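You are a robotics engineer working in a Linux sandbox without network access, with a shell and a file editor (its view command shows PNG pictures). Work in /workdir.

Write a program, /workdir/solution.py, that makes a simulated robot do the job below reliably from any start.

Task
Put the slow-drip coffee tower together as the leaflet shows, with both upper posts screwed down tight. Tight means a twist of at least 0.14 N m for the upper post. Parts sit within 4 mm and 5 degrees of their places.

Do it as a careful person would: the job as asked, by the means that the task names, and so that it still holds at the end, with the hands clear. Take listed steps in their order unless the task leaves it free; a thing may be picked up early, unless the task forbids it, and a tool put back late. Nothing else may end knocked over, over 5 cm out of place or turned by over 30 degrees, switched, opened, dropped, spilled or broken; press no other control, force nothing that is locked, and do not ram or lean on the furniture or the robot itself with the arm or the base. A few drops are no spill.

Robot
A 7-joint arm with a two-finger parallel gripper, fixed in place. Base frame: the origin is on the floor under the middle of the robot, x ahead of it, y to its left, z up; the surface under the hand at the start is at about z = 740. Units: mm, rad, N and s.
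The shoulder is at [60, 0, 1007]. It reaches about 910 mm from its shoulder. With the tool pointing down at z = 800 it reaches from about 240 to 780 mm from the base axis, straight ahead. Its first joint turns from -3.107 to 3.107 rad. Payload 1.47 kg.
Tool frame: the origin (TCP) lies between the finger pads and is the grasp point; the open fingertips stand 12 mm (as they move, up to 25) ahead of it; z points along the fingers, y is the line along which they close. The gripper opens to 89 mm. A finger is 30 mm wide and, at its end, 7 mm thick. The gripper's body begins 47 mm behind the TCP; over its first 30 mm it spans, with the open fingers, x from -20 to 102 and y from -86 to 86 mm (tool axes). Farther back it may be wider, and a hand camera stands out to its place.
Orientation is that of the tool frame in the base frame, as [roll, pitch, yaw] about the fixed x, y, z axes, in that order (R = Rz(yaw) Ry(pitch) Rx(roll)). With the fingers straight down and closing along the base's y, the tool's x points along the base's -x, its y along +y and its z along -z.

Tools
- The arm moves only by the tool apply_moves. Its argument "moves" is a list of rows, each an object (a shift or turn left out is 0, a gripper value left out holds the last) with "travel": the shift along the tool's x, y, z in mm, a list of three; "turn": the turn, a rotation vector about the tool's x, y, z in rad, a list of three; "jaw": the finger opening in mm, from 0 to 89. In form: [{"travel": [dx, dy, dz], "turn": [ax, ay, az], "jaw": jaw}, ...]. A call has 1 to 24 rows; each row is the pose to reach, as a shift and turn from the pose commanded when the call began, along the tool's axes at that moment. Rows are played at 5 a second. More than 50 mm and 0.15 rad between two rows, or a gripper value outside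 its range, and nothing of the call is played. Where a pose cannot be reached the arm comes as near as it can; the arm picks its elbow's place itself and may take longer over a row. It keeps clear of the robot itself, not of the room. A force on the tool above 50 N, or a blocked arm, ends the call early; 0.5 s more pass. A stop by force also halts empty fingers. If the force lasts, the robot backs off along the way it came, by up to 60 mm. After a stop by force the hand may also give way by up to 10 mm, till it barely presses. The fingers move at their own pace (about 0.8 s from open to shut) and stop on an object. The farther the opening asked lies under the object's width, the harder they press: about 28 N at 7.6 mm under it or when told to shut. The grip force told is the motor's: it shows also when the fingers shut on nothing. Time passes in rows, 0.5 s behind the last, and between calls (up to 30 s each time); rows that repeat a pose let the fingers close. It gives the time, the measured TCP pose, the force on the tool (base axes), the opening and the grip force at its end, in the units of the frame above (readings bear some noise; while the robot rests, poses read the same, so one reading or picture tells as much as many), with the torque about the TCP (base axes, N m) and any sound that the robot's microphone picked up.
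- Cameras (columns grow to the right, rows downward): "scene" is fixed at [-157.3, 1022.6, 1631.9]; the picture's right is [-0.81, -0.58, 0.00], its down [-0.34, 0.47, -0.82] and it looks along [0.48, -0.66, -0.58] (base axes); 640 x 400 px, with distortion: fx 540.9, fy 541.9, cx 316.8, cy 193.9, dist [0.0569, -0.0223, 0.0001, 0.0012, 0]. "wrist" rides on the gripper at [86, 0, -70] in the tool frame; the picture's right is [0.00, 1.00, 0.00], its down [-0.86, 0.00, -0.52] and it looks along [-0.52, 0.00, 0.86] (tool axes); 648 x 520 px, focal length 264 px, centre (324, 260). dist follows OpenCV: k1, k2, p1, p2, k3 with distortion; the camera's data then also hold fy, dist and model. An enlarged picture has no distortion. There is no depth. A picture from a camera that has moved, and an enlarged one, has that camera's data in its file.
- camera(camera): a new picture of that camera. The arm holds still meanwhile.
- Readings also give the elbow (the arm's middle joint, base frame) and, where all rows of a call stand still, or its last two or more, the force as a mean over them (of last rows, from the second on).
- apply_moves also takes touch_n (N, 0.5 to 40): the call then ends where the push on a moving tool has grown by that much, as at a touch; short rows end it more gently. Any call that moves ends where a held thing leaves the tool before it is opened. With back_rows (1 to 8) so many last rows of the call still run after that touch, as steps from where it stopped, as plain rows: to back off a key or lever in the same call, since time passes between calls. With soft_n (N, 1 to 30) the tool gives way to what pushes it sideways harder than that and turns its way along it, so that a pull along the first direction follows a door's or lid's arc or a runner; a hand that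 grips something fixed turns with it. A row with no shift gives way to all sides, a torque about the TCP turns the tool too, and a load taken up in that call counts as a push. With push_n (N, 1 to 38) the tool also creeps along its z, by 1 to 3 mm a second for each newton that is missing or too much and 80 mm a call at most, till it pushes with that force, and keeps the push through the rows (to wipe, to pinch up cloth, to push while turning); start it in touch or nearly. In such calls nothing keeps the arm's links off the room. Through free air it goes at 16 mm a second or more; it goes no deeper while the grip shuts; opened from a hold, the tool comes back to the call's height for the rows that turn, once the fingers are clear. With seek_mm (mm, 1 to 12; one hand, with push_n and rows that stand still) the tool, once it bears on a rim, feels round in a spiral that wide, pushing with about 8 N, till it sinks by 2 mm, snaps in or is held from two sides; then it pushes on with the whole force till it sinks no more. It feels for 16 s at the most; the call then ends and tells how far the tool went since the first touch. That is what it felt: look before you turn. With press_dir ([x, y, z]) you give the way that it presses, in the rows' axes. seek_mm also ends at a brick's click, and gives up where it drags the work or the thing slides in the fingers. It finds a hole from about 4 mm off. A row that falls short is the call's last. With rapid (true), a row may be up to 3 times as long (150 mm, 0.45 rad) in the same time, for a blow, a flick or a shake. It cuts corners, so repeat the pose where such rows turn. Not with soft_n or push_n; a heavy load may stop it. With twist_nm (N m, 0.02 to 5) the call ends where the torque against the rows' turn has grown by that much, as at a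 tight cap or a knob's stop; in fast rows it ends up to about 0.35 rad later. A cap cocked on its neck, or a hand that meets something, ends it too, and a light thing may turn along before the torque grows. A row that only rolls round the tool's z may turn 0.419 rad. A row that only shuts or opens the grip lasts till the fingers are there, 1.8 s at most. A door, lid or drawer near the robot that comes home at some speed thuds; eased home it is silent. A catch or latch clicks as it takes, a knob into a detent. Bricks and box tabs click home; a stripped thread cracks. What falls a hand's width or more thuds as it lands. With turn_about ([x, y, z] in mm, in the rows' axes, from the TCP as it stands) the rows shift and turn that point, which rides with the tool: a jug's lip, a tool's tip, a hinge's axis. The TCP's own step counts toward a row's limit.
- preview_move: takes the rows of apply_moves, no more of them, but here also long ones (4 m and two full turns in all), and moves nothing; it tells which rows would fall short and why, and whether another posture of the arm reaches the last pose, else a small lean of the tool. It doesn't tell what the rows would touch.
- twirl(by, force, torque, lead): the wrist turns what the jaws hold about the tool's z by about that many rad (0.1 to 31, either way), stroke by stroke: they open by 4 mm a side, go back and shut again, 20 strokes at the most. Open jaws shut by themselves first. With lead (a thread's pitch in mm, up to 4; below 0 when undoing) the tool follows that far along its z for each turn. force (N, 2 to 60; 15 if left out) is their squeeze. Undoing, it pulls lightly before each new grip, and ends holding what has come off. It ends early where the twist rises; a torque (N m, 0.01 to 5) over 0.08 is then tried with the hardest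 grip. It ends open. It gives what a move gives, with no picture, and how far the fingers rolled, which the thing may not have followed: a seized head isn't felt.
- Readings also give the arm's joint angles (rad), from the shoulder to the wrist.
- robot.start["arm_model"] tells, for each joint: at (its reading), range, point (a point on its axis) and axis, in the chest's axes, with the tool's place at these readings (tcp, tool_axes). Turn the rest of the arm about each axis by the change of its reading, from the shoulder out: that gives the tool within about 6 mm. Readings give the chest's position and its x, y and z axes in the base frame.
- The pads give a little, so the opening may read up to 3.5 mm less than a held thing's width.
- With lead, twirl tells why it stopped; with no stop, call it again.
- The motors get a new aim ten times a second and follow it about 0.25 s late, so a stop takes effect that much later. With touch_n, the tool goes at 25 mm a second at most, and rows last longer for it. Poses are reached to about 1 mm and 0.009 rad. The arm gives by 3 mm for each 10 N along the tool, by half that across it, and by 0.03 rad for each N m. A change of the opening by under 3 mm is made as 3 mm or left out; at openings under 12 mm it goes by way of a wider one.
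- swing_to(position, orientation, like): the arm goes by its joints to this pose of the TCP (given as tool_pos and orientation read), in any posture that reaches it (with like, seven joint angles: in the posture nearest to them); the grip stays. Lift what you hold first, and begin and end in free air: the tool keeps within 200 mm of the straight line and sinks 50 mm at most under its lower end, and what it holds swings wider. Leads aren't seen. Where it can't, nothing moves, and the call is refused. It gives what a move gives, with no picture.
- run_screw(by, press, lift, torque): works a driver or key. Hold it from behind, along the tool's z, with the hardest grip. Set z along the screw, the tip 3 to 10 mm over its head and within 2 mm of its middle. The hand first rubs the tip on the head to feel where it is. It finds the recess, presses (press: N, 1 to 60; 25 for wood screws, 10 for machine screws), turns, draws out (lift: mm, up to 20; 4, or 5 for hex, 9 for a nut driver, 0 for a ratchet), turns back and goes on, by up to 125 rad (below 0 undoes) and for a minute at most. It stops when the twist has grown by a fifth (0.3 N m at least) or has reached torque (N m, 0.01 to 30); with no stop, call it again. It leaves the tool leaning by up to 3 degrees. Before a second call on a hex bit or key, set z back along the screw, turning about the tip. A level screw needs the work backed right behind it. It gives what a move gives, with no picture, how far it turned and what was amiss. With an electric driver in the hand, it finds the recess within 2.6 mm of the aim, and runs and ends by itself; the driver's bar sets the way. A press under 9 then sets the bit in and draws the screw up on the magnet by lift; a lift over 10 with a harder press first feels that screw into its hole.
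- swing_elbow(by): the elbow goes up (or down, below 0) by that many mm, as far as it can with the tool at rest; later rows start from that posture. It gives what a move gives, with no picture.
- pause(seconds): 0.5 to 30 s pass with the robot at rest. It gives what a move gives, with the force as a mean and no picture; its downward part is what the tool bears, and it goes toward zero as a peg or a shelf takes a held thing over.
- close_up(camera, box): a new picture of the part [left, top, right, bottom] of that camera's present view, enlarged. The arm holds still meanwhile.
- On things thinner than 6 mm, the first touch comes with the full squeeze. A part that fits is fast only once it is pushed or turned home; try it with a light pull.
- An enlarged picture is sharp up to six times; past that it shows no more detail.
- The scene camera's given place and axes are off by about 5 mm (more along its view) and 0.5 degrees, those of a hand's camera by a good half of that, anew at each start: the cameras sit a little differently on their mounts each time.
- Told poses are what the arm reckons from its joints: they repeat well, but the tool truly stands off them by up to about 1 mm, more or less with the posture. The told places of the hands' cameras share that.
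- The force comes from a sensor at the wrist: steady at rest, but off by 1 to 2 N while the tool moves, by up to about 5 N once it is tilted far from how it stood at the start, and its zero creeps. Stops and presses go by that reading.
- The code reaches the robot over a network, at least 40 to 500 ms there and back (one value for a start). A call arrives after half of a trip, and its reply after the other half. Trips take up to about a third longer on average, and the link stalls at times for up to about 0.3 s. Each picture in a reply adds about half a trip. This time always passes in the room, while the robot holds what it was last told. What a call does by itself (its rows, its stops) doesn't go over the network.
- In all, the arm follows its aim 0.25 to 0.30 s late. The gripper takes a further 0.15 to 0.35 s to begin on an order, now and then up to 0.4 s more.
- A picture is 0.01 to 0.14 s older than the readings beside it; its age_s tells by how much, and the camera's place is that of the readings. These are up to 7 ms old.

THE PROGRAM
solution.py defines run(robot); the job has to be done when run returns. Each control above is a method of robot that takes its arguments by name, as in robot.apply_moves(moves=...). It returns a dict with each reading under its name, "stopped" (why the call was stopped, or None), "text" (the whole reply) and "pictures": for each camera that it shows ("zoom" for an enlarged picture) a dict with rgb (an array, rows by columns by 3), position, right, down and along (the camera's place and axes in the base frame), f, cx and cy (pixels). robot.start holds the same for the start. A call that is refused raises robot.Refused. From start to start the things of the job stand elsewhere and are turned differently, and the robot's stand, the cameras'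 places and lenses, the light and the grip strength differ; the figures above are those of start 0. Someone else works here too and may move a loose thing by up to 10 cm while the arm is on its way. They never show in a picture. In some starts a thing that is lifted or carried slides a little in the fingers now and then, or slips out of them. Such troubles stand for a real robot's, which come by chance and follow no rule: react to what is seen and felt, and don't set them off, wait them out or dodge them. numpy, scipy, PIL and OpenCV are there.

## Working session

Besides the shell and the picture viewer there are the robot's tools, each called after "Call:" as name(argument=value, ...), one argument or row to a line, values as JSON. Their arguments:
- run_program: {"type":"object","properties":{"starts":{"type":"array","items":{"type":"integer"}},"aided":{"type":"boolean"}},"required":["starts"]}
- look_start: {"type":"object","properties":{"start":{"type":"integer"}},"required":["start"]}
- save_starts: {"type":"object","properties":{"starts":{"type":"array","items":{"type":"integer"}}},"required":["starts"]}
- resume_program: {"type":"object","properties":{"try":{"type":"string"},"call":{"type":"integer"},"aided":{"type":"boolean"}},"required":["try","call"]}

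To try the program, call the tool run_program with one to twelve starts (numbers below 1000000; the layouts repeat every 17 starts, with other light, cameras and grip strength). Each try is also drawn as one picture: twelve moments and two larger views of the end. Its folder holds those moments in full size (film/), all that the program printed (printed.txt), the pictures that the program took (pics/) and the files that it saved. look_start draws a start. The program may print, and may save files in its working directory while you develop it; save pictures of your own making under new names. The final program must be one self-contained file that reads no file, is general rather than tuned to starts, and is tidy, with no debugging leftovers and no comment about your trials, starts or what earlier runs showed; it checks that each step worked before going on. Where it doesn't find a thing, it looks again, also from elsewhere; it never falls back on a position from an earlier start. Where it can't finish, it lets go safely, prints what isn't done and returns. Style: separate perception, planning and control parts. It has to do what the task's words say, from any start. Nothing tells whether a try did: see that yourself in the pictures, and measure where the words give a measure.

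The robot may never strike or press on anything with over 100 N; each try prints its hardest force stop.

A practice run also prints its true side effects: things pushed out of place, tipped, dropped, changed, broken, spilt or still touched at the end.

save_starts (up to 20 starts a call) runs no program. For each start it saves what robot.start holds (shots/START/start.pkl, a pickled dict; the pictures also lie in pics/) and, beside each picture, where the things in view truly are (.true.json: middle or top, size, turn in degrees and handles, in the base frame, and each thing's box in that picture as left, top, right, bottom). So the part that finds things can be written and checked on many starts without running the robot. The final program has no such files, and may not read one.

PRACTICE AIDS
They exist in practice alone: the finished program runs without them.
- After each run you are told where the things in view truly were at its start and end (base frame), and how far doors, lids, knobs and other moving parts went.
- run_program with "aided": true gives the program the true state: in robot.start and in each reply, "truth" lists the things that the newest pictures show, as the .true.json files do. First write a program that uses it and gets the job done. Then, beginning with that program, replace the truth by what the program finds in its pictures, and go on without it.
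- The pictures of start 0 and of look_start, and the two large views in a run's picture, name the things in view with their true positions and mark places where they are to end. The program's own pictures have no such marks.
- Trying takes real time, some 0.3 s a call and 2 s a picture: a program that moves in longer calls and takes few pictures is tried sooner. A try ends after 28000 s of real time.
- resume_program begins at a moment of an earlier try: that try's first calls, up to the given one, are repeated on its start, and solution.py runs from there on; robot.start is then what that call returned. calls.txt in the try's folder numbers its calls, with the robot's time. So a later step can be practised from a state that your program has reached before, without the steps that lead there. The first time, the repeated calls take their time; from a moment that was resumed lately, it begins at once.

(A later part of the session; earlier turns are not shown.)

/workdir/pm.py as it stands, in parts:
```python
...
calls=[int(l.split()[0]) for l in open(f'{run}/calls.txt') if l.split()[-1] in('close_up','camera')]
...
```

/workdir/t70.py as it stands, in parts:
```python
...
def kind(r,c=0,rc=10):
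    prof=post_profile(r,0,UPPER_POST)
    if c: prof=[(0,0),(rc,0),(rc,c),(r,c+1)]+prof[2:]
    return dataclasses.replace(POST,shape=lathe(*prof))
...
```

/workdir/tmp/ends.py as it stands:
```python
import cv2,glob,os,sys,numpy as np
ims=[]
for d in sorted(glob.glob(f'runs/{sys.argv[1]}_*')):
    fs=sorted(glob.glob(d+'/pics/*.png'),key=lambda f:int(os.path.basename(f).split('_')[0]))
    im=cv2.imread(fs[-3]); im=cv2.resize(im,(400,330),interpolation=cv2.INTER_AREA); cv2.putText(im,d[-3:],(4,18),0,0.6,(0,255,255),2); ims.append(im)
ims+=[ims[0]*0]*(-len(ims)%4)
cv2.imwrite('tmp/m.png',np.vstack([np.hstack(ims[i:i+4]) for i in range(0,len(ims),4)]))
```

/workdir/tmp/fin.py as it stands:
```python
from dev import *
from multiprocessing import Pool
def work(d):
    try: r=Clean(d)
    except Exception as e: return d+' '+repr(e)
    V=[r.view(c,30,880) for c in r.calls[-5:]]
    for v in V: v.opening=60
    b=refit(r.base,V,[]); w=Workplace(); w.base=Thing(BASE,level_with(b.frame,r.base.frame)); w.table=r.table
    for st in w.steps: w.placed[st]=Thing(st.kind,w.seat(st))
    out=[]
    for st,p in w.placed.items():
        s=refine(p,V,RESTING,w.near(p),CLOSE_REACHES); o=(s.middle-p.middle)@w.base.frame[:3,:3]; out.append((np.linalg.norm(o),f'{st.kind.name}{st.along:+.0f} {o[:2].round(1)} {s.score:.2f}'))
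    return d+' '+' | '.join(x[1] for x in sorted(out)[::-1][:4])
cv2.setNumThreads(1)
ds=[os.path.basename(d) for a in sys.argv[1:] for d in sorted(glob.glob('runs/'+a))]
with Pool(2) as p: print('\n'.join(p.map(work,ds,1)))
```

Call:
run_program(
  starts=[296,297,298,299,300,301,302,303,304,305,306,307],
)

```text
start 296: the program ran to its end; ended at 1915 s after 941 calls; force stops 0; side effects: none; picture: runs/034_start296/film.png
truly, at the start (base frame, mm): tower base middle [452.0, 143.0, 793.0], turned -28.0 degrees; drip server middle [291.0, 319.0, 768.0], turned -133.0 degrees; server funnel middle [400.0, 393.0, 759.0], turned 55.0 degrees; grounds cylinder middle [487.0, 400.0, 786.0], turned -90.0 degrees; drip spreader middle [412.0, 539.0, 760.0], turned 161.0 degrees; drip valve middle [417.0, 315.0, 769.0], turned -90.0 degrees; water globe middle [487.0, 315.0, 790.0], turned -90.0 degrees; globe lid middle [278.0, 453.0, 754.0], turned -112.0 degrees; post finial middle [357.0, 573.0, 752.0], turned -79.0 degrees; tower shelf middle [560.0, 400.0, 762.0], turned -90.0 degrees; drip server middle [316.0, -58.0, 769.0], turned -37.0 degrees; server funnel middle [347.0, -200.0, 759.0], turned -90.0 degrees; grounds cylinder middle [421.0, -170.0, 771.0], turned 76.0 degrees; drip spreader middle [351.0, -329.0, 763.0], turned 91.0 degrees; drip valve middle [391.0, -123.0, 762.0], turned 60.0 degrees; water globe middle [400.0, -78.0, 784.0], turned 100.0 degrees
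truly, at the end (base frame, mm): tower base middle [453.0, 143.0, 793.0], turned -28.0 degrees; drip server middle [414.0, 163.0, 774.0], turned -126.0 degrees; server funnel middle [493.0, 122.0, 799.0], turned 33.0 degrees; grounds cylinder middle [494.0, 121.0, 851.0], turned -130.0 degrees; drip spreader middle [494.0, 121.0, 886.0], turned 73.0 degrees; drip valve middle [494.0, 122.0, 927.0], turned -114.0 degrees; water globe middle [495.0, 122.0, 966.0], turned -98.0 degrees; globe lid middle [494.0, 122.0, 1007.0], turned -88.0 degrees; post finial middle [549.0, 92.0, 938.0], turned 17.0 degrees; tower shelf middle [454.0, 143.0, 829.0], turned 152.0 degrees; drip server middle [493.0, 121.0, 774.0], turned 110.0 degrees; server funnel middle [414.0, 164.0, 799.0], turned -53.0 degrees; grounds cylinder middle [414.0, 163.0, 851.0], turned 2.0 degrees; drip spreader middle [414.0, 164.0, 886.0], turned 165.0 degrees; drip valve middle [415.0, 164.0, 927.0], turned -28.0 degrees; water globe middle [415.0, 165.0, 966.0], turned 140.0 degrees
Trouble: a finial is not where it was.
Trouble: a finial has slipped or met something.
Trouble: a finial has slipped or met something.
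Trouble: a finial has slipped or met something.
The tower is complete.

start 297: the program ran to its end; ended at 1588 s after 739 calls; force stops 0; side effects: none; picture: runs/034_start297/film.png
truly, at the start (base frame, mm): tower base middle [460.0, 407.0, 793.0], turned -105.0 degrees; drip server middle [179.0, 496.0, 772.0], turned 138.0 degrees; server funnel middle [27.0, 521.0, 750.0], turned 3.0 degrees; grounds cylinder middle [203.0, 627.0, 786.0], turned -45.0 degrees; drip spreader middle [39.0, 614.0, 763.0], turned 45.0 degrees; drip valve middle [94.0, 450.0, 757.0], turned 65.0 degrees; water globe middle [263.0, 567.0, 790.0], turned -45.0 degrees; globe lid middle [153.0, 578.0, 764.0], turned -45.0 degrees; post finial middle [46.0, 706.0, 752.0], turned 83.0 degrees; tower shelf middle [254.0, 679.0, 762.0], turned -45.0 degrees; drip server middle [468.0, 164.0, 772.0], turned -45.0 degrees; server funnel middle [528.0, 104.0, 759.0], turned -45.0 degrees; grounds cylinder middle [719.0, 53.0, 774.0], turned 94.0 degrees; drip spreader middle [607.0, 52.0, 763.0], turned 111.0 degrees; drip valve middle [518.0, 214.0, 769.0], turned -45.0 degrees; water globe middle [567.0, 263.0, 790.0], turned -45.0 degrees
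truly, at the end (base frame, mm): tower base middle [460.0, 407.0, 793.0], turned -105.0 degrees; drip server middle [472.0, 450.0, 774.0], turned 147.0 degrees; server funnel middle [472.0, 450.0, 799.0], turned -8.0 degrees; grounds cylinder middle [450.0, 364.0, 851.0], turned -78.0 degrees; drip spreader middle [473.0, 452.0, 886.0], turned -1.0 degrees; drip valve middle [473.0, 450.0, 927.0], turned 30.0 degrees; water globe middle [473.0, 450.0, 966.0], turned -68.0 degrees; globe lid middle [473.0, 450.0, 1007.0], turned -68.0 degrees; post finial middle [488.0, 512.0, 938.0], turned 76.0 degrees; tower shelf middle [461.0, 407.0, 922.0], turned -105.0 degrees; drip server middle [449.0, 364.0, 774.0], turned 15.0 degrees; server funnel middle [448.0, 363.0, 799.0], turned -19.0 degrees; grounds cylinder middle [473.0, 451.0, 851.0], turned 136.0 degrees; drip spreader middle [451.0, 364.0, 886.0], turned 153.0 degrees; drip valve middle [450.0, 364.0, 927.0], turned -27.0 degrees; water globe middle [450.0, 364.0, 966.0], turned -36.0 degrees
The tower is complete.

start 298: the program ran to its end; ended at 1983 s after 851 calls; force stops 0; side effects: none; picture: runs/034_start298/film.png
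truly, at the start (base frame, mm): tower base middle [304.0, 388.0, 793.0], turned -127.0 degrees; drip server middle [93.0, 468.0, 772.0], turned -45.0 degrees; server funnel middle [-71.0, 519.0, 749.0], turned 124.0 degrees; grounds cylinder middle [132.0, 627.0, 786.0], turned -45.0 degrees; drip spreader middle [51.0, 774.0, 753.0], turned 144.0 degrees; drip valve middle [41.0, 419.0, 757.0], turned 144.0 degrees; water globe middle [192.0, 567.0, 790.0], turned -45.0 degrees; globe lid middle [-91.0, 608.0, 759.0], turned -95.0 degrees; post finial middle [-9.0, 620.0, 762.0], turned -46.0 degrees; tower shelf middle [184.0, 679.0, 762.0], turned -45.0 degrees; drip server middle [347.0, 142.0, 769.0], turned 86.0 degrees; server funnel middle [457.0, 104.0, 759.0], turned -45.0 degrees; grounds cylinder middle [634.0, 35.0, 774.0], turned 140.0 degrees; drip spreader middle [518.0, 44.0, 763.0], turned -45.0 degrees; drip valve middle [445.0, 187.0, 767.0], turned -36.0 degrees; water globe middle [446.0, 311.0, 767.0], turned 52.0 degrees
truly, at the end (base frame, mm): tower base middle [301.0, 381.0, 793.0], turned -126.0 degrees; drip server middle [274.0, 345.0, 774.0], turned -70.0 degrees; server funnel middle [328.0, 418.0, 799.0], turned 70.0 degrees; grounds cylinder middle [275.0, 346.0, 851.0], turned -73.0 degrees; drip spreader middle [328.0, 417.0, 886.0], turned 133.0 degrees; drip valve middle [328.0, 418.0, 927.0], turned 123.0 degrees; water globe middle [328.0, 418.0, 966.0], turned -56.0 degrees; globe lid middle [328.0, 419.0, 1007.0], turned -164.0 degrees; post finial middle [365.0, 468.0, 938.0], turned -85.0 degrees; tower shelf middle [301.0, 381.0, 829.0], turned -126.0 degrees; drip server middle [327.0, 417.0, 774.0], turned -99.0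 degrees; server funnel middle [274.0, 344.0, 799.0], turned -6.0 degrees; grounds cylinder middle [327.0, 417.0, 851.0], turned -157.0 degrees; drip spreader middle [274.0, 346.0, 886.0], turned 17.0 degrees; drip valve middle [275.0, 345.0, 927.0], turned -14.0 degrees; water globe middle [275.0, 345.0, 966.0], turned -16.0 degrees
Trouble: a funnel has slipped or met something.
Trouble: the hand met something on its way down.
Trouble: the hand met something on its way down.
Trouble: a post does not sit right.
Trouble: a shelf has slipped out of the fingers.
The tower is complete.

start 299: the program ran to its end; ended at 1929 s after 825 calls; force stops 0; side effects: none; picture: runs/034_start299/film.png
truly, at the start (base frame, mm): tower base middle [456.0, 415.0, 793.0], turned -131.0 degrees; drip server middle [200.0, 436.0, 770.0], turned 140.0 degrees; server funnel middle [109.0, 491.0, 749.0], turned 41.0 degrees; grounds cylinder middle [274.0, 627.0, 786.0], turned -45.0 degrees; drip spreader middle [57.0, 622.0, 753.0], turned 70.0 degrees; drip valve middle [284.0, 518.0, 769.0], turned -45.0 degrees; water globe middle [334.0, 567.0, 790.0], turned -45.0 degrees; globe lid middle [224.0, 578.0, 764.0], turned -45.0 degrees; post finial middle [191.0, 618.0, 762.0], turned 97.0 degrees; tower shelf middle [325.0, 679.0, 762.0], turned -45.0 degrees; drip server middle [521.0, 159.0, 772.0], turned -127.0 degrees; server funnel middle [599.0, 106.0, 759.0], turned -54.0 degrees; grounds cylinder middle [835.0, 43.0, 762.0], turned -142.0 degrees; drip spreader middle [790.0, 62.0, 753.0], turned 110.0 degrees; drip valve middle [469.0, 255.0, 757.0], turned -74.0 degrees; water globe middle [661.0, 175.0, 777.0], turned -152.0 degrees
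truly, at the end (base frame, mm): tower base middle [456.0, 415.0, 793.0], turned -131.0 degrees; drip server middle [426.0, 381.0, 774.0], turned 141.0 degrees; server funnel middle [485.0, 449.0, 799.0], turned 28.0 degrees; grounds cylinder middle [427.0, 382.0, 851.0], turned -89.0 degrees; drip spreader middle [426.0, 383.0, 886.0], turned 23.0 degrees; drip valve middle [485.0, 450.0, 927.0], turned -72.0 degrees; water globe middle [427.0, 382.0, 966.0], turned -63.0 degrees; globe lid middle [427.0, 382.0, 1007.0], turned -78.0 degrees; post finial middle [386.0, 334.0, 938.0], turned 65.0 degrees; tower shelf middle [456.0, 416.0, 829.0], turned -131.0 degrees; drip server middle [486.0, 450.0, 774.0], turned -130.0 degrees; server funnel middle [426.0, 382.0, 799.0], turned -26.0 degrees; grounds cylinder middle [486.0, 450.0, 851.0], turned 56.0 degrees; drip spreader middle [485.0, 450.0, 886.0], turned 139.0 degrees; drip valve middle [427.0, 381.0, 927.0], turned -116.0 degrees; water globe middle [485.0, 450.0, 966.0], turned -52.0 degrees
Trouble: a move was stopped (stopped in row 5: the held thing left the tool; the commanded pose is now the measured one).
The tower is complete.

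start 300: the program ran to its end; ended at 1579 s after 718 calls; force stops 0; side effects: none; picture: runs/034_start300/film.png
truly, at the start (base frame, mm): tower base middle [470.0, 111.0, 793.0], turned -94.0 degrees; drip server middle [347.0, 315.0, 772.0], turned -90.0 degrees; server funnel middle [280.0, 438.0, 749.0], turned -72.0 degrees; grounds cylinder middle [487.0, 400.0, 786.0], turned -90.0 degrees; drip spreader middle [442.0, 548.0, 753.0], turned 100.0 degrees; drip valve middle [364.0, 372.0, 767.0], turned 92.0 degrees; water globe middle [487.0, 315.0, 790.0], turned -90.0 degrees; globe lid middle [417.0, 400.0, 764.0], turned -90.0 degrees; post finial middle [372.0, 505.0, 762.0], turned -107.0 degrees; tower shelf middle [560.0, 400.0, 762.0], turned -90.0 degrees; drip server middle [347.0, -115.0, 772.0], turned -90.0 degrees; server funnel middle [458.0, -371.0, 749.0], turned 161.0 degrees; grounds cylinder middle [516.0, -139.0, 774.0], turned 3.0 degrees; drip spreader middle [389.0, -271.0, 763.0], turned 68.0 degrees; drip valve middle [497.0, -91.0, 767.0], turned -24.0 degrees; water globe middle [358.0, -18.0, 774.0], turned -61.0 degrees
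truly, at the end (base frame, mm): tower base middle [470.0, 111.0, 793.0], turned -94.0 degrees; drip server middle [468.0, 67.0, 774.0], turned -100.0 degrees; server funnel middle [468.0, 66.0, 799.0], turned -56.0 degrees; grounds cylinder middle [473.0, 156.0, 851.0], turned -120.0 degrees; drip spreader middle [473.0, 155.0, 886.0], turned 86.0 degrees; drip valve middle [472.0, 155.0, 927.0], turned 68.0 degrees; water globe middle [472.0, 155.0, 966.0], turned -118.0 degrees; globe lid middle [472.0, 155.0, 1007.0], turned -107.0 degrees; post finial middle [478.0, 218.0, 938.0], turned -133.0 degrees; tower shelf middle [469.0, 111.0, 829.0], turned -94.0 degrees; drip server middle [474.0, 156.0, 774.0], turned -24.0 degrees; server funnel middle [473.0, 156.0, 799.0], turned 90.0 degrees; grounds cylinder middle [467.0, 66.0, 851.0], turned -75.0 degrees; drip spreader middle [467.0, 66.0, 886.0], turned 128.0 degrees; drip valve middle [466.0, 66.0, 927.0], turned -92.0 degrees; water globe middle [466.0, 65.0, 966.0], turned -41.0 degrees
Trouble: a server is not where it was.
The tower is complete.

start 301: the program ran to its end; ended at 1602 s after 756 calls; force stops 0; side effects: none; picture: runs/034_start301/film.png
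truly, at the start (base frame, mm): tower base middle [487.0, -19.0, 793.0], turned 21.0 degrees; drip server middle [331.0, 403.0, 762.0], turned -56.0 degrees; server funnel middle [358.0, 276.0, 757.0], turned 169.0 degrees; grounds cylinder middle [542.0, 282.0, 786.0], turned -92.0 degrees; drip spreader middle [489.0, 373.0, 763.0], turned -76.0 degrees; drip valve middle [345.0, 204.0, 757.0], turned -122.0 degrees; water globe middle [504.0, 206.0, 784.0], turned 90.0 degrees; globe lid middle [472.0, 284.0, 764.0], turned -92.0 degrees; post finial middle [398.0, 484.0, 752.0], turned 101.0 degrees; tower shelf middle [615.0, 280.0, 762.0], turned -92.0 degrees; drip server middle [395.0, -154.0, 768.0], turned -106.0 degrees; server funnel middle [397.0, -374.0, 759.0], turned -1.0 degrees; grounds cylinder middle [537.0, -300.0, 786.0], turned -90.0 degrees; drip spreader middle [431.0, -470.0, 753.0], turned 119.0 degrees; drip valve middle [509.0, -152.0, 757.0], turned -145.0 degrees; water globe middle [537.0, -215.0, 790.0], turned -90.0 degrees
truly, at the end (base frame, mm): tower base middle [487.0, -19.0, 793.0], turned 21.0 degrees; drip server middle [529.0, -2.0, 774.0], turned -135.0 degrees; server funnel middle [445.0, -36.0, 799.0], turned 165.0 degrees; grounds cylinder middle [529.0, -2.0, 851.0], turned -139.0 degrees; drip spreader middle [446.0, -35.0, 886.0], turned -121.0 degrees; drip valve middle [529.0, -2.0, 927.0], turned -160.0 degrees; water globe middle [530.0, -2.0, 966.0], turned 92.0 degrees; globe lid middle [444.0, -35.0, 1007.0], turned -121.0 degrees; post finial middle [587.0, 21.0, 938.0], turned 19.0 degrees; tower shelf middle [487.0, -19.0, 922.0], turned -159.0 degrees; drip server middle [445.0, -36.0, 774.0],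 turned -15.0 degrees; server funnel middle [529.0, -2.0, 799.0], turned 52.0 degrees; grounds cylinder middle [446.0, -35.0, 851.0], turned -34.0 degrees; drip spreader middle [529.0, -2.0, 886.0], turned 59.0 degrees; drip valve middle [444.0, -35.0, 927.0], turned -115.0 degrees; water globe middle [445.0, -35.0, 966.0], turned -63.0 degrees
Trouble: a finial has slipped or met something.
Trouble: a finial has slipped or met something.
The tower is complete.

start 302: the program ran to its end; ended at 1564 s after 701 calls; force stops 0; side effects: none; picture: runs/034_start302/film.png
truly, at the start (base frame, mm): tower base middle [385.0, 467.0, 793.0], turned -41.0 degrees; drip server middle [-78.0, 609.0, 762.0], turned -136.0 degrees; server funnel middle [104.0, 588.0, 759.0], turned -150.0 degrees; grounds cylinder middle [168.0, 663.0, 786.0], turned -45.0 degrees; drip spreader middle [7.0, 699.0, 759.0], turned 153.0 degrees; drip valve middle [178.0, 553.0, 769.0], turned -45.0 degrees; water globe middle [228.0, 602.0, 790.0], turned -45.0 degrees; globe lid middle [102.0, 460.0, 759.0], turned 131.0 degrees; post finial middle [61.0, 798.0, 752.0], turned 93.0 degrees; tower shelf middle [219.0, 714.0, 762.0], turned -45.0 degrees; drip server middle [412.0, 198.0, 772.0], turned 35.0 degrees; server funnel middle [493.0, 139.0, 759.0], turned -45.0 degrees; grounds cylinder middle [631.0, 50.0, 774.0], turned -88.0 degrees; drip spreader middle [553.0, 79.0, 763.0], turned -45.0 degrees; drip valve middle [379.0, 267.0, 757.0], turned 137.0 degrees; water globe middle [532.0, 298.0, 790.0], turned -45.0 degrees
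truly, at the end (base frame, mm): tower base middle [385.0, 467.0, 793.0], turned -41.0 degrees; drip server middle [351.0, 497.0, 774.0], turned -136.0 degrees; server funnel middle [351.0, 497.0, 799.0], turned -170.0 degrees; grounds cylinder middle [419.0, 439.0, 851.0], turned -14.0 degrees; drip spreader middle [351.0, 497.0, 886.0], turned 78.0 degrees; drip valve middle [351.0, 496.0, 927.0], turned -47.0 degrees; water globe middle [351.0, 496.0, 966.0], turned -55.0 degrees; globe lid middle [351.0, 496.0, 1007.0], turned 148.0 degrees; post finial middle [303.0, 537.0, 938.0], turned 68.0 degrees; tower shelf middle [385.0, 467.0, 829.0], turned -41.0 degrees; drip server middle [419.0, 438.0, 774.0], turned 35.0 degrees; server funnel middle [419.0, 437.0, 799.0], turned 10.0 degrees; grounds cylinder middle [351.0, 497.0, 851.0], turned 3.0 degrees; drip spreader middle [419.0, 439.0, 886.0], turned -14.0 degrees; drip valve middle [419.0, 438.0, 927.0], turned 140.0 degrees; water globe middle [420.0, 438.0, 966.0], turned -25.0 degrees
The tower is complete.

start 303: the program ran to its end; ended at 1744 s after 693 calls; force stops 0; side effects: none; picture: runs/034_start303/film.png
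truly, at the start (base frame, mm): tower base middle [481.0, -17.0, 793.0], turned -149.0 degrees; drip server middle [298.0, 208.0, 769.0], turned -80.0 degrees; server funnel middle [347.0, 300.0, 759.0], turned -90.0 degrees; grounds cylinder middle [487.0, 300.0, 786.0], turned -90.0 degrees; drip spreader middle [505.0, 468.0, 753.0], turned -118.0 degrees; drip valve middle [294.0, 357.0, 757.0], turned 159.0 degrees; water globe middle [487.0, 215.0, 790.0], turned -90.0 degrees; globe lid middle [417.0, 300.0, 764.0], turned -90.0 degrees; post finial middle [364.0, 458.0, 752.0], turned 136.0 degrees; tower shelf middle [560.0, 300.0, 762.0], turned -90.0 degrees; drip server middle [335.0, -194.0, 772.0], turned 125.0 degrees; server funnel middle [347.0, -300.0, 759.0], turned -90.0 degrees; grounds cylinder middle [481.0, -336.0, 784.0], turned 92.0 degrees; drip spreader middle [418.0, -369.0, 763.0], turned 142.0 degrees; drip valve middle [425.0, -251.0, 767.0], turned 153.0 degrees; water globe middle [445.0, -181.0, 784.0], turned -146.0 degrees
truly, at the end (base frame, mm): tower base middle [481.0, -17.0, 793.0], turned -149.0 degrees; drip server middle [521.0, 6.0, 774.0], turned 147.0 degrees; server funnel middle [520.0, 7.0, 799.0], turned -140.0 degrees; grounds cylinder middle [520.0, 6.0, 851.0], turned -137.0 degrees; drip spreader middle [520.0, 6.0, 886.0], turned -123.0 degrees; drip valve middle [521.0, 6.0, 927.0], turned 104.0 degrees; water globe middle [521.0, 5.0, 966.0], turned -116.0 degrees; globe lid middle [445.0, -41.0, 1007.0], turned -146.0 degrees; post finial middle [574.0, 39.0, 938.0], turned 140.0 degrees; tower shelf middle [481.0, -17.0, 922.0], turned -149.0 degrees; drip server middle [443.0, -40.0, 774.0], turned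 170.0 degrees; server funnel middle [442.0, -40.0, 799.0], turned -51.0 degrees; grounds cylinder middle [444.0, -40.0, 851.0], turned 157.0 degrees; drip spreader middle [444.0, -41.0, 886.0], turned -175.0 degrees; drip valve middle [444.0, -40.0, 927.0], turned -169.0 degrees; water globe middle [444.0, -41.0, 966.0], turned -126.0 degrees
The tower is complete.

start 304: the program ran to its end; ended at 1649 s after 776 calls; force stops 0; side effects: none; picture: runs/034_start304/film.png
truly, at the start (base frame, mm): tower base middle [395.0, 423.0, 793.0], turned 74.0 degrees; drip server middle [116.0, 506.0, 772.0], turned 14.0 degrees; server funnel middle [-28.0, 551.0, 749.0], turned -65.0 degrees; grounds cylinder middle [184.0, 682.0, 775.0], turned -157.0 degrees; drip spreader middle [43.0, 630.0, 763.0], turned 99.0 degrees; drip valve middle [171.0, 466.0, 767.0], turned -2.0 degrees; water globe middle [274.0, 571.0, 790.0], turned -42.0 degrees; globe lid middle [164.0, 577.0, 764.0], turned -42.0 degrees; post finial middle [97.0, 715.0, 752.0], turned 101.0 degrees; tower shelf middle [261.0, 683.0, 762.0], turned -43.0 degrees; drip server middle [409.0, 189.0, 769.0], turned 130.0 degrees; server funnel middle [560.0, 125.0, 759.0], turned 128.0 degrees; grounds cylinder middle [627.0, 203.0, 786.0], turned -45.0 degrees; drip spreader middle [766.0, 106.0, 753.0], turned -24.0 degrees; drip valve middle [515.0, 309.0, 757.0], turned -168.0 degrees; water globe middle [567.0, 263.0, 790.0], turned -45.0 degrees
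truly, at the end (base frame, mm): tower base middle [395.0, 423.0, 793.0], turned 74.0 degrees; drip server middle [407.0, 466.0, 774.0], turned -46.0 degrees; server funnel middle [407.0, 466.0, 799.0], turned -80.0 degrees; grounds cylinder middle [384.0, 380.0, 851.0], turned 57.0 degrees; drip spreader middle [384.0, 380.0, 886.0], turned 66.0 degrees; drip valve middle [408.0, 466.0, 927.0], turned -25.0 degrees; water globe middle [408.0, 467.0, 966.0], turned -65.0 degrees; globe lid middle [384.0, 379.0, 1007.0], turned -69.0 degrees; post finial middle [425.0, 527.0, 938.0], turned 19.0 degrees; tower shelf middle [395.0, 423.0, 829.0], turned -106.0 degrees; drip server middle [384.0, 379.0, 774.0], turned -125.0 degrees; server funnel middle [384.0, 380.0, 799.0], turned 158.0 degrees; grounds cylinder middle [409.0, 467.0, 851.0], turned -4.0 degrees; drip spreader middle [408.0, 467.0, 886.0], turned 4.0 degrees; drip valve middle [384.0, 380.0, 927.0], turned -106.0 degrees; water globe middle [384.0, 380.0, 966.0], turned -24.0 degrees
The tower is complete.

start 305: the program ran to its end; ended at 1637 s after 792 calls; force stops 0; side effects: none; picture: runs/034_start305/film.png
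truly, at the start (base frame, mm): tower base middle [418.0, 403.0, 793.0], turned -138.0 degrees; drip server middle [223.0, 425.0, 772.0], turned 96.0 degrees; server funnel middle [122.0, 472.0, 759.0], turned -125.0 degrees; grounds cylinder middle [238.0, 592.0, 786.0], turned -45.0 degrees; drip spreader middle [31.0, 587.0, 758.0], turned -15.0 degrees; drip valve middle [236.0, 512.0, 767.0], turned -140.0 degrees; water globe middle [298.0, 532.0, 790.0], turned -45.0 degrees; globe lid middle [189.0, 542.0, 764.0], turned -45.0 degrees; post finial middle [174.0, 606.0, 762.0], turned 149.0 degrees; tower shelf middle [290.0, 644.0, 762.0], turned -45.0 degrees; drip server middle [462.0, 110.0, 769.0], turned -180.0 degrees; server funnel middle [637.0, 60.0, 759.0], turned -70.0 degrees; grounds cylinder middle [602.0, 137.0, 784.0], turned 127.0 degrees; drip spreader middle [752.0, 59.0, 760.0], turned 89.0 degrees; drip valve middle [454.0, 217.0, 757.0], turned -179.0 degrees; water globe middle [608.0, 233.0, 790.0], turned -45.0 degrees
truly, at the end (base frame, mm): tower base middle [418.0, 403.0, 793.0], turned -138.0 degrees; drip server middle [385.0, 374.0, 774.0], turned 68.0 degrees; server funnel middle [384.0, 374.0, 799.0], turned -167.0 degrees; grounds cylinder middle [385.0, 374.0, 851.0], turned -91.0 degrees; drip spreader middle [384.0, 373.0, 886.0], turned -47.0 degrees; drip valve middle [451.0, 433.0, 927.0], turned -156.0 degrees; water globe middle [383.0, 374.0, 966.0], turned -59.0 degrees; globe lid middle [384.0, 374.0, 1007.0], turned -64.0 degrees; post finial middle [337.0, 331.0, 938.0], turned 116.0 degrees; tower shelf middle [418.0, 403.0, 829.0], turned -139.0 degrees; drip server middle [453.0, 432.0, 774.0],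 turned -144.0 degrees; server funnel middle [452.0, 431.0, 799.0], turned -5.0 degrees; grounds cylinder middle [452.0, 433.0, 851.0], turned 111.0 degrees; drip spreader middle [452.0, 433.0, 886.0], turned 84.0 degrees; drip valve middle [383.0, 373.0, 927.0], turned 177.0 degrees; water globe middle [451.0, 433.0, 966.0], turned -22.0 degrees
Trouble: a spreader has slipped or met something.
Trouble: a valve is not where it was.
The tower is complete.

start 306: the program ran to its end; ended at 1545 s after 697 calls; force stops 0; side effects: none; picture: runs/034_start306/film.png
truly, at the start (base frame, mm): tower base middle [522.0, 74.0, 793.0], turned -152.0 degrees; drip server middle [369.0, 248.0, 772.0], turned 34.0 degrees; server funnel middle [365.0, 435.0, 759.0], turned -154.0 degrees; grounds cylinder middle [537.0, 350.0, 786.0], turned -90.0 degrees; drip spreader middle [518.0, 515.0, 753.0], turned -4.0 degrees; drip valve middle [444.0, 293.0, 767.0], turned 88.0 degrees; water globe middle [537.0, 265.0, 790.0], turned -90.0 degrees; globe lid middle [467.0, 350.0, 764.0], turned -90.0 degrees; post finial middle [416.0, 524.0, 752.0], turned 2.0 degrees; tower shelf middle [610.0, 350.0, 762.0], turned -90.0 degrees; drip server middle [370.0, -129.0, 772.0], turned 178.0 degrees; server funnel middle [396.0, -221.0, 759.0], turned 73.0 degrees; grounds cylinder middle [497.0, -412.0, 774.0], turned -32.0 degrees; drip spreader middle [414.0, -403.0, 753.0], turned -67.0 degrees; drip valve middle [428.0, -83.0, 757.0], turned -33.0 degrees; water globe middle [499.0, -94.0, 766.0], turned 63.0 degrees
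truly, at the end (base frame, mm): tower base middle [522.0, 74.0, 793.0], turned -152.0 degrees; drip server middle [562.0, 94.0, 774.0], turned -27.0 degrees; server funnel middle [562.0, 95.0, 799.0], turned 149.0 degrees; grounds cylinder middle [484.0, 53.0, 851.0], turned -127.0 degrees; drip spreader middle [563.0, 95.0, 886.0], turned -10.0 degrees; drip valve middle [563.0, 95.0, 927.0], turned 85.0 degrees; water globe middle [563.0, 95.0, 966.0], turned -102.0 degrees; globe lid middle [483.0, 53.0, 1007.0], turned -128.0 degrees; post finial middle [618.0, 125.0, 938.0], turned 109.0 degrees; tower shelf middle [523.0, 74.0, 829.0], turned -152.0 degrees; drip server middle [483.0, 52.0, 774.0], turned -153.0 degrees; server funnel middle [483.0, 53.0, 799.0], turned 107.0 degrees; grounds cylinder middle [563.0, 95.0, 851.0], turned 6.0 degrees; drip spreader middle [484.0, 53.0, 886.0], turned -29.0 degrees; drip valve middle [483.0, 53.0, 927.0], turned -1.0 degrees; water globe middle [483.0, 54.0, 966.0], turned -61.0 degrees
The tower is complete.

start 307: the program ran to its end; ended at 1706 s after 761 calls; force stops 0; side effects: none; picture: runs/034_start307/film.png
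truly, at the start (base frame, mm): tower base middle [411.0, 455.0, 793.0], turned 42.0 degrees; drip server middle [52.0, 479.0, 762.0], turned -136.0 degrees; server funnel middle [-83.0, 655.0, 749.0], turned 11.0 degrees; grounds cylinder middle [168.0, 663.0, 786.0], turned -45.0 degrees; drip spreader middle [34.0, 590.0, 763.0], turned -3.0 degrees; drip valve middle [144.0, 554.0, 767.0], turned -89.0 degrees; water globe middle [228.0, 602.0, 790.0], turned -45.0 degrees; globe lid middle [-49.0, 576.0, 754.0], turned 124.0 degrees; post finial middle [12.0, 725.0, 749.0], turned -2.0 degrees; tower shelf middle [219.0, 714.0, 762.0], turned -45.0 degrees; drip server middle [433.0, 199.0, 772.0], turned -45.0 degrees; server funnel middle [493.0, 139.0, 759.0], turned -45.0 degrees; grounds cylinder middle [626.0, 39.0, 774.0], turned -77.0 degrees; drip spreader middle [577.0, 93.0, 763.0], turned -128.0 degrees; drip valve middle [402.0, 251.0, 757.0], turned -153.0 degrees; water globe middle [532.0, 298.0, 790.0], turned -45.0 degrees
truly, at the end (base frame, mm): tower base middle [411.0, 456.0, 793.0], turned 42.0 degrees; drip server middle [445.0, 486.0, 774.0], turned -167.0 degrees; server funnel middle [445.0, 486.0, 799.0], turned -78.0 degrees; grounds cylinder middle [378.0, 426.0, 851.0], turned -75.0 degrees; drip spreader middle [378.0, 426.0, 886.0], turned -34.0 degrees; drip valve middle [445.0, 486.0, 927.0], turned -112.0 degrees; water globe middle [444.0, 486.0, 966.0], turned -69.0 degrees; globe lid middle [444.0, 486.0, 1007.0], turned 68.0 degrees; post finial middle [492.0, 528.0, 938.0], turned -6.0 degrees; tower shelf middle [412.0, 456.0, 922.0], turned -138.0 degrees; drip server middle [378.0, 426.0, 774.0], turned -75.0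 degrees; server funnel middle [378.0, 425.0, 799.0], turned -2.0 degrees; grounds cylinder middle [445.0, 485.0, 851.0], turned -77.0 degrees; drip spreader middle [446.0, 486.0, 886.0], turned -88.0 degrees; drip valve middle [378.0, 426.0, 927.0], turned -125.0 degrees; water globe middle [378.0, 426.0, 966.0], turned -14.0 degrees
The tower is complete.
```

```bash
cd /workdir && export PYTHONPATH=.:$PYTHONPATH; python3 - <<'E'
s=open('tmp/fin.py').read()
s=s.replace("out.append((np.linalg.norm(o),f'{st.kind.name}{st.along:+.0f} {o[:2].round(1)} {s.score:.2f}'))","out.append((np.linalg.norm(o),f'{st.kind.name}{st.along:+.0f} {np.linalg.norm(o):.1f} {s.score:.2f}',s.score,st.kind.name))")
s=s.replace("sorted(out)[::-1][:4])","sorted(out)[::-1][:2])+' || weakest '+' '.join(f'{k} {min(x[2] for x in out if x[3]==k):.2f}' for k in ('lid','finial','post','shelf'))")
open('tmp/fin.py','w').write(s)
E
python3 tmp/fin.py '034_*'; sed -i 's/fs\[-3\]/fs[-2]/' tmp/ends.py; python3 tmp/ends.py 034; grep -v "apply_moves$\|close_up$\|camera$\|swing_to$" runs/034_start298/calls.txt | cut -c1-140 | head -60
```

```text
034_start296 globe-45 2.4 0.59 | lid+45 2.2 0.67 || weakest lid 0.67 finial 0.59 post 0.71 shelf 0.66
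034_start297 spreader-45 1.9 0.59 | spreader+45 1.7 0.57 || weakest lid 0.70 finial 0.69 post 0.70 shelf 0.74
034_start298 lid+45 1.5 0.82 | cylinder-45 1.4 0.46 || weakest lid 0.80 finial 0.69 post 0.78 shelf 0.87
034_start299 server+45 1.5 0.38 | spreader-45 1.0 0.53 || weakest lid 0.77 finial 0.66 post 0.76 shelf 0.84
034_start300 lid+45 1.4 0.75 | globe+45 1.1 0.69 || weakest lid 0.75 finial 0.71 post 0.66 shelf 0.78
034_start301 server-45 1.9 0.41 | cylinder-45 1.2 0.47 || weakest lid 0.76 finial 0.74 post 0.74 shelf 0.83
034_start302 server-45 2.2 0.39 | cylinder-45 1.6 0.41 || weakest lid 0.77 finial 0.68 post 0.64 shelf 0.63
034_start303 lid-45 2.6 0.72 | globe-45 1.9 0.63 || weakest lid 0.72 finial 0.71 post 0.71 shelf 0.76
034_start304 lid+45 1.9 0.81 | cylinder+45 1.6 0.50 || weakest lid 0.81 finial 0.71 post 0.77 shelf 0.80
034_start305 globe-45 1.6 0.65 | globe+45 1.4 0.65 || weakest lid 0.71 finial 0.64 post 0.67 shelf 0.73
034_start306 spreader-45 1.8 0.60 | cylinder-45 1.5 0.45 || weakest lid 0.73 finial 0.66 post 0.71 shelf 0.81
034_start307 server-45 1.7 0.39 | cylinder-45 1.4 0.48 || weakest lid 0.79 finial 0.70 post 0.70 shelf 0.80
374 902.1 s twirl
375 945.9 s twirl
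418 1084.0 s twirl
419 1119.0 s twirl
```

View /workdir/tmp/m.png

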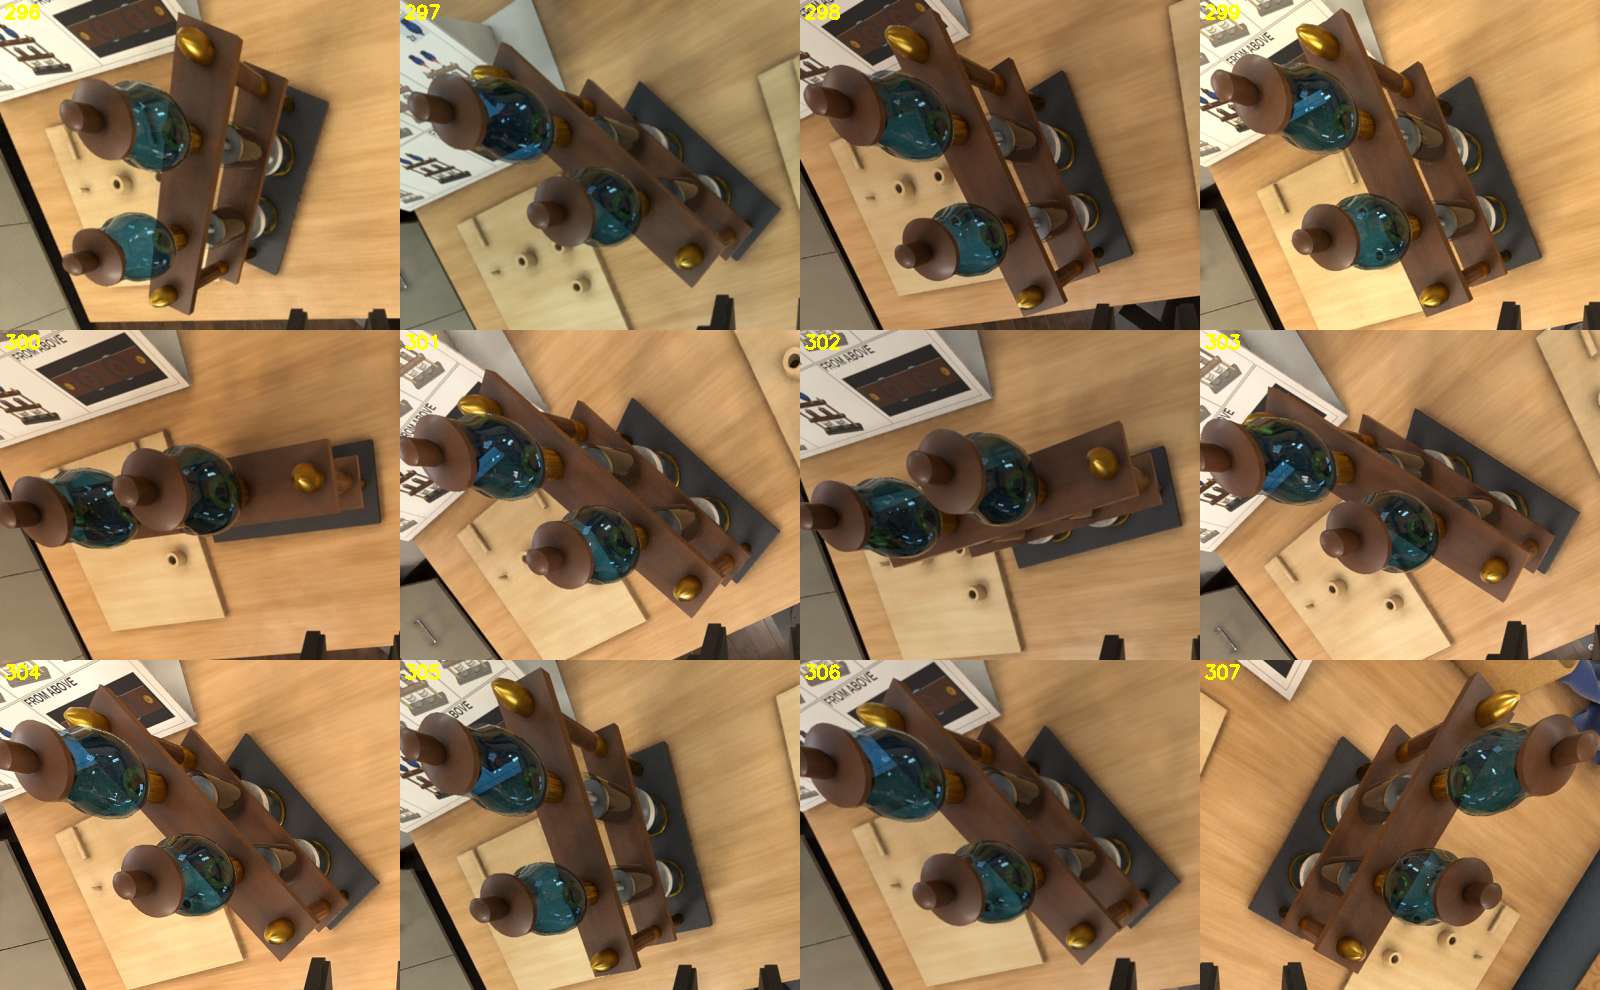

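```bash
cd /workdir && export PYTHONPATH=.:$PYTHONPATH; grep -n "def inward" -A22 src/6_planning.py; cat pm.py; python3 - <<'E'
import re
for s in (296,301,305,298):
    L=[l.split() for l in open(f'/workdir/runs/034_start{s}/calls.txt')]
    t=[float(l[1]) for l in L]
    print(s,[(L[i][0],round(t[i]-t[i-1])) for i in range(1,len(L)) if t[i]-t[i-1]>12 and L[i][3]!='twirl'])
E
```

```text
477:    def inward(self, start, body, terrain):
478-        """A low path away from the table's edge; it is empty if the edge is far off or there is no room."""
479-        def margin(tool):
480-            return min(terrain.table.margins[plan_cells(tool[:3, 3])], WELL_INSIDE)
481-
482-        paths = [[shifted(start, rise * UP + gone * level(angle)) for gone in (0, far)]
483-                 for rise, far, angle in product((0, 15), (50, 80, 110), np.arange(16) * np.pi / 8)]
484-        for raised, end in sorted(paths, key=lambda path: -margin(path[1])):
485-            if (margin(end) > margin(start) + 30 and self.reaches(end, terrain)
486-                    and all(terrain.room(apply(tool, body)) >= 8 for tool in line(raised, end, 8))):
487-                return [raised, end]
488-        return []
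489-
490-    def low_stop(self, start, goal, body, terrain):
491-        """The last pose on the way to a goal at which the hand can stay low over the table, or None."""
492-        tools = (cruising(tool, body, terrain.table) for tool in line(goal, start, 25, np.inf)[3:-3])
493-        return next((tool for tool in tools if terrain.room(apply(tool, body)) >= ROOMY
494-                     and self.reaches(tool, terrain)), None)
495-
496-    def aimed(self, eye, target, mount):
497-        """The tool's pose that puts the camera at the eye, with the target in view ahead of the fingers."""
498-        outward = level(heading(eye - self.kinematics.shoulder))
499-        side, ray = np.cross(UP, outward), unit(target - eye)
import cv2,glob,numpy as np,os,sys
run,lo,hi=sys.argv[1],int(sys.argv[2]),int(sys.argv[3])
files=sorted([f for f in glob.glob(f'{run}/pics/*.png') if not os.path.basename(f).startswith('000_')],key=lambda f:int(os.path.basename(f).split('_')[0]))
calls=[int(l.split()[0]) for l in open(f'{run}/calls.txt') if l.split()[-1] in('close_up','camera')]
ims=[]
for c,f in zip(calls,files):
    if lo<=c<=hi:
        im=cv2.resize(cv2.imread(f),(200,160),interpolation=cv2.INTER_AREA); cv2.putText(im,str(c),(5,16),0,0.5,(0,255,255),1); ims.append(im)
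while len(ims)%8: ims.append(0*ims[0])
cv2.imwrite('tmp/m.png',np.vstack([np.hstack(ims[i:i+8]) for i in range(0,len(ims),8)]))
296 [('66', 36), ('122', 16), ('385', 20), ('558', 31)]
301 [('65', 35), ('138', 14), ('171', 13), ('494', 18)]
305 [('67', 36), ('79', 14), ('186', 16), ('487', 16), ('539', 16)]
298 [('66', 36), ('101', 28), ('131', 15), ('186', 16), ('281', 31), ('316', 14), ('521', 14), ('609', 29), ('635', 17)]
```

```bash
cd /workdir && python3 pm.py runs/034_start296 540 760; cp tmp/m.png tmp/m1.png; python3 pm.py runs/034_start298 268 440
```

```text
(no output)
```

View /workdir/tmp/m1.png

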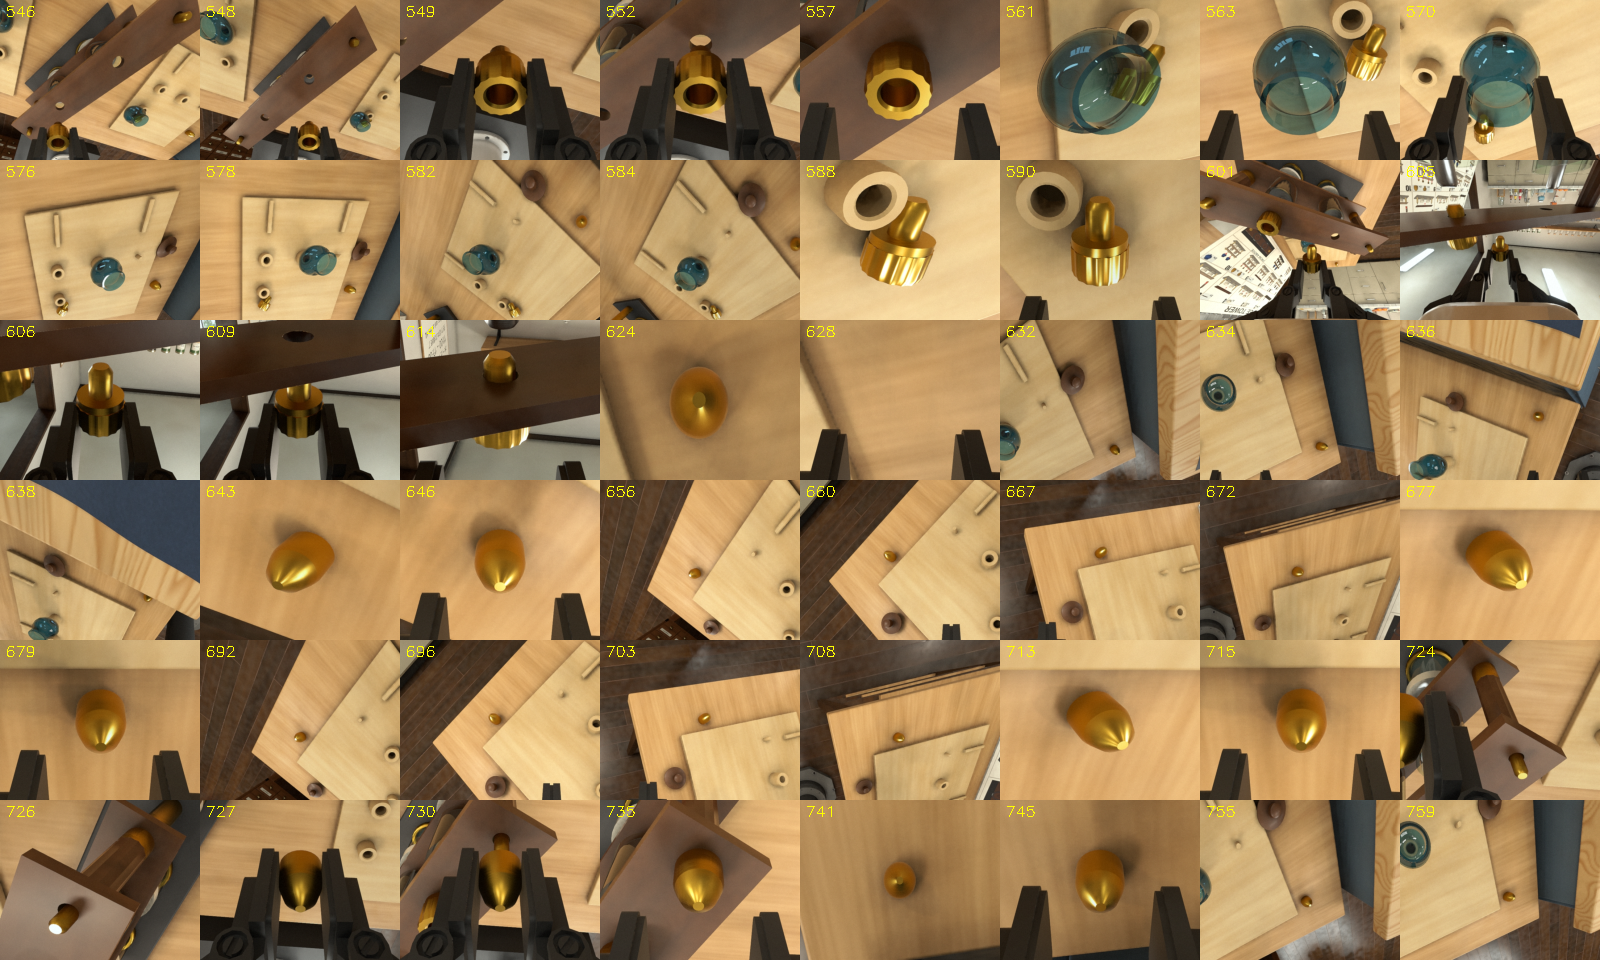

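View /workdir/tmp/m.png

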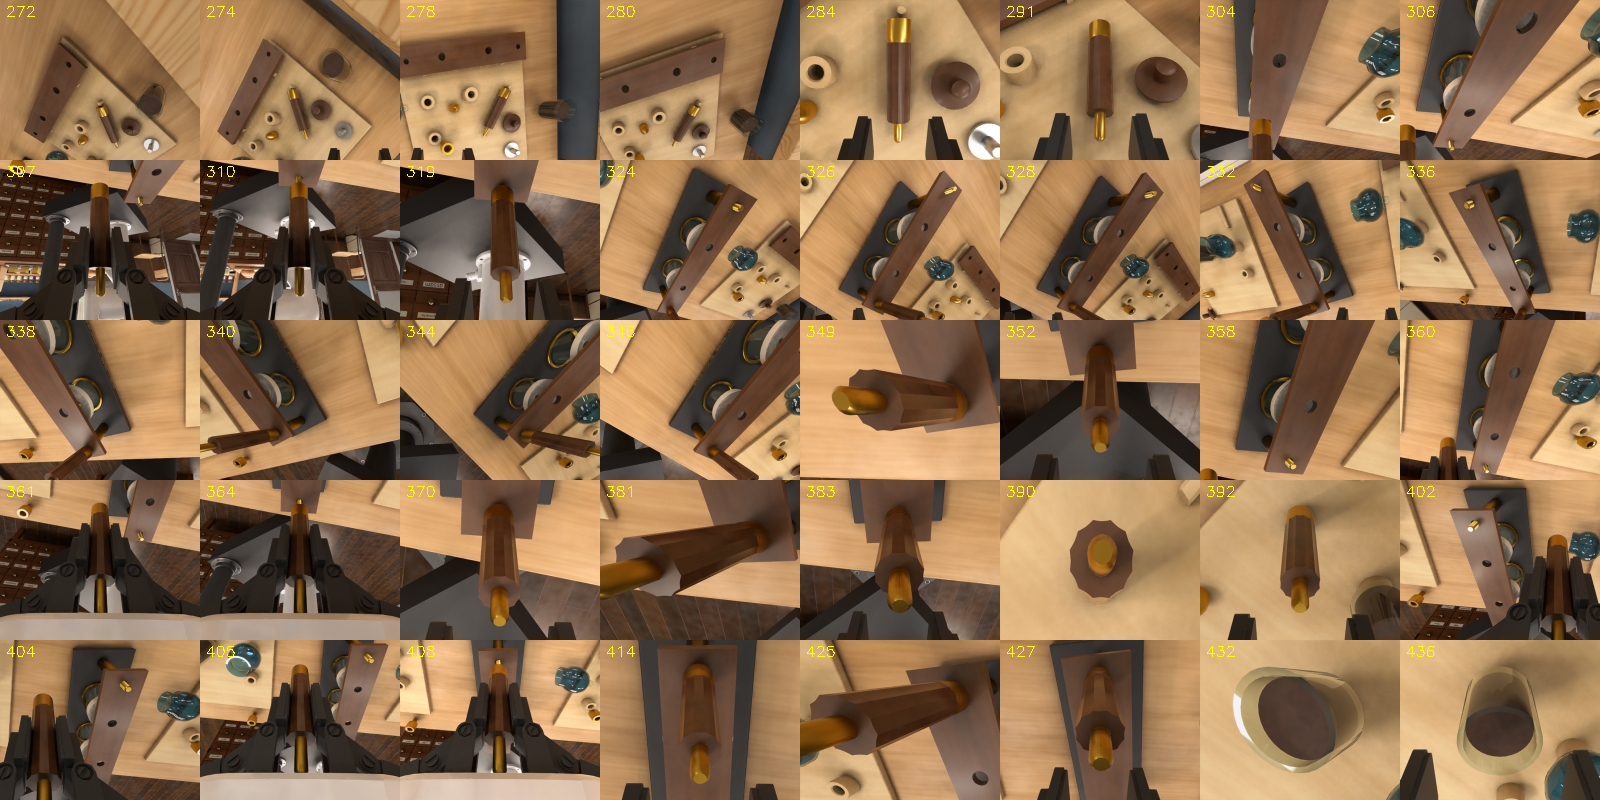

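```bash
cd /workdir && python3 pm.py runs/034_start298 128 272; awk '$1>=186 && $1<=300 {printf "%s:%s%s ", $1, int($2), substr($4,1,1)}' runs/034_start298/calls.txt
```

```text
186:453a 187:457a 188:457c 189:459a 190:459c 191:462a 192:464a 193:466a 194:470a 195:472a 196:474a 197:476a 198:478a 199:478c 200:480a 201:482a 202:483a 203:484c 204:484c 205:486a 206:488a 207:489a 208:491a 209:491c 210:493a 211:496a 212:498a 213:500a 214:500c 215:503a 216:505a 217:509a 218:510a 219:511c 220:513a 221:516a 222:516c 223:519a 224:521a 225:523a 226:525a 227:529a 228:529c 229:532a 230:533c 231:534c 232:536a 233:538a 234:538c 235:540a 236:545a 237:547a 238:549a 239:549c 240:551a 241:556a 242:556c 243:558a 244:559c 245:563a 246:565a 247:567a 248:568a 249:569a 250:573a 251:575a 252:577a 253:578c 254:580a 255:580c 256:581c 257:583a 258:585a 259:586a 260:586c 261:588a 262:593a 263:595a 264:597a 265:598a 266:599a 267:603a 268:608a 269:612a 270:613s 271:614s 272:615c 273:619a 274:619c 275:623a 276:624s 277:625s 278:626c 279:630a 280:630c 281:661a 282:665a 283:666a 284:667c 285:668a 286:670a 287:672a 288:673a 289:675a 290:677a 291:677c 292:681a 293:682a 294:684a 295:686a 296:687a 297:689a 298:692a 299:694a 300:696a 
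```

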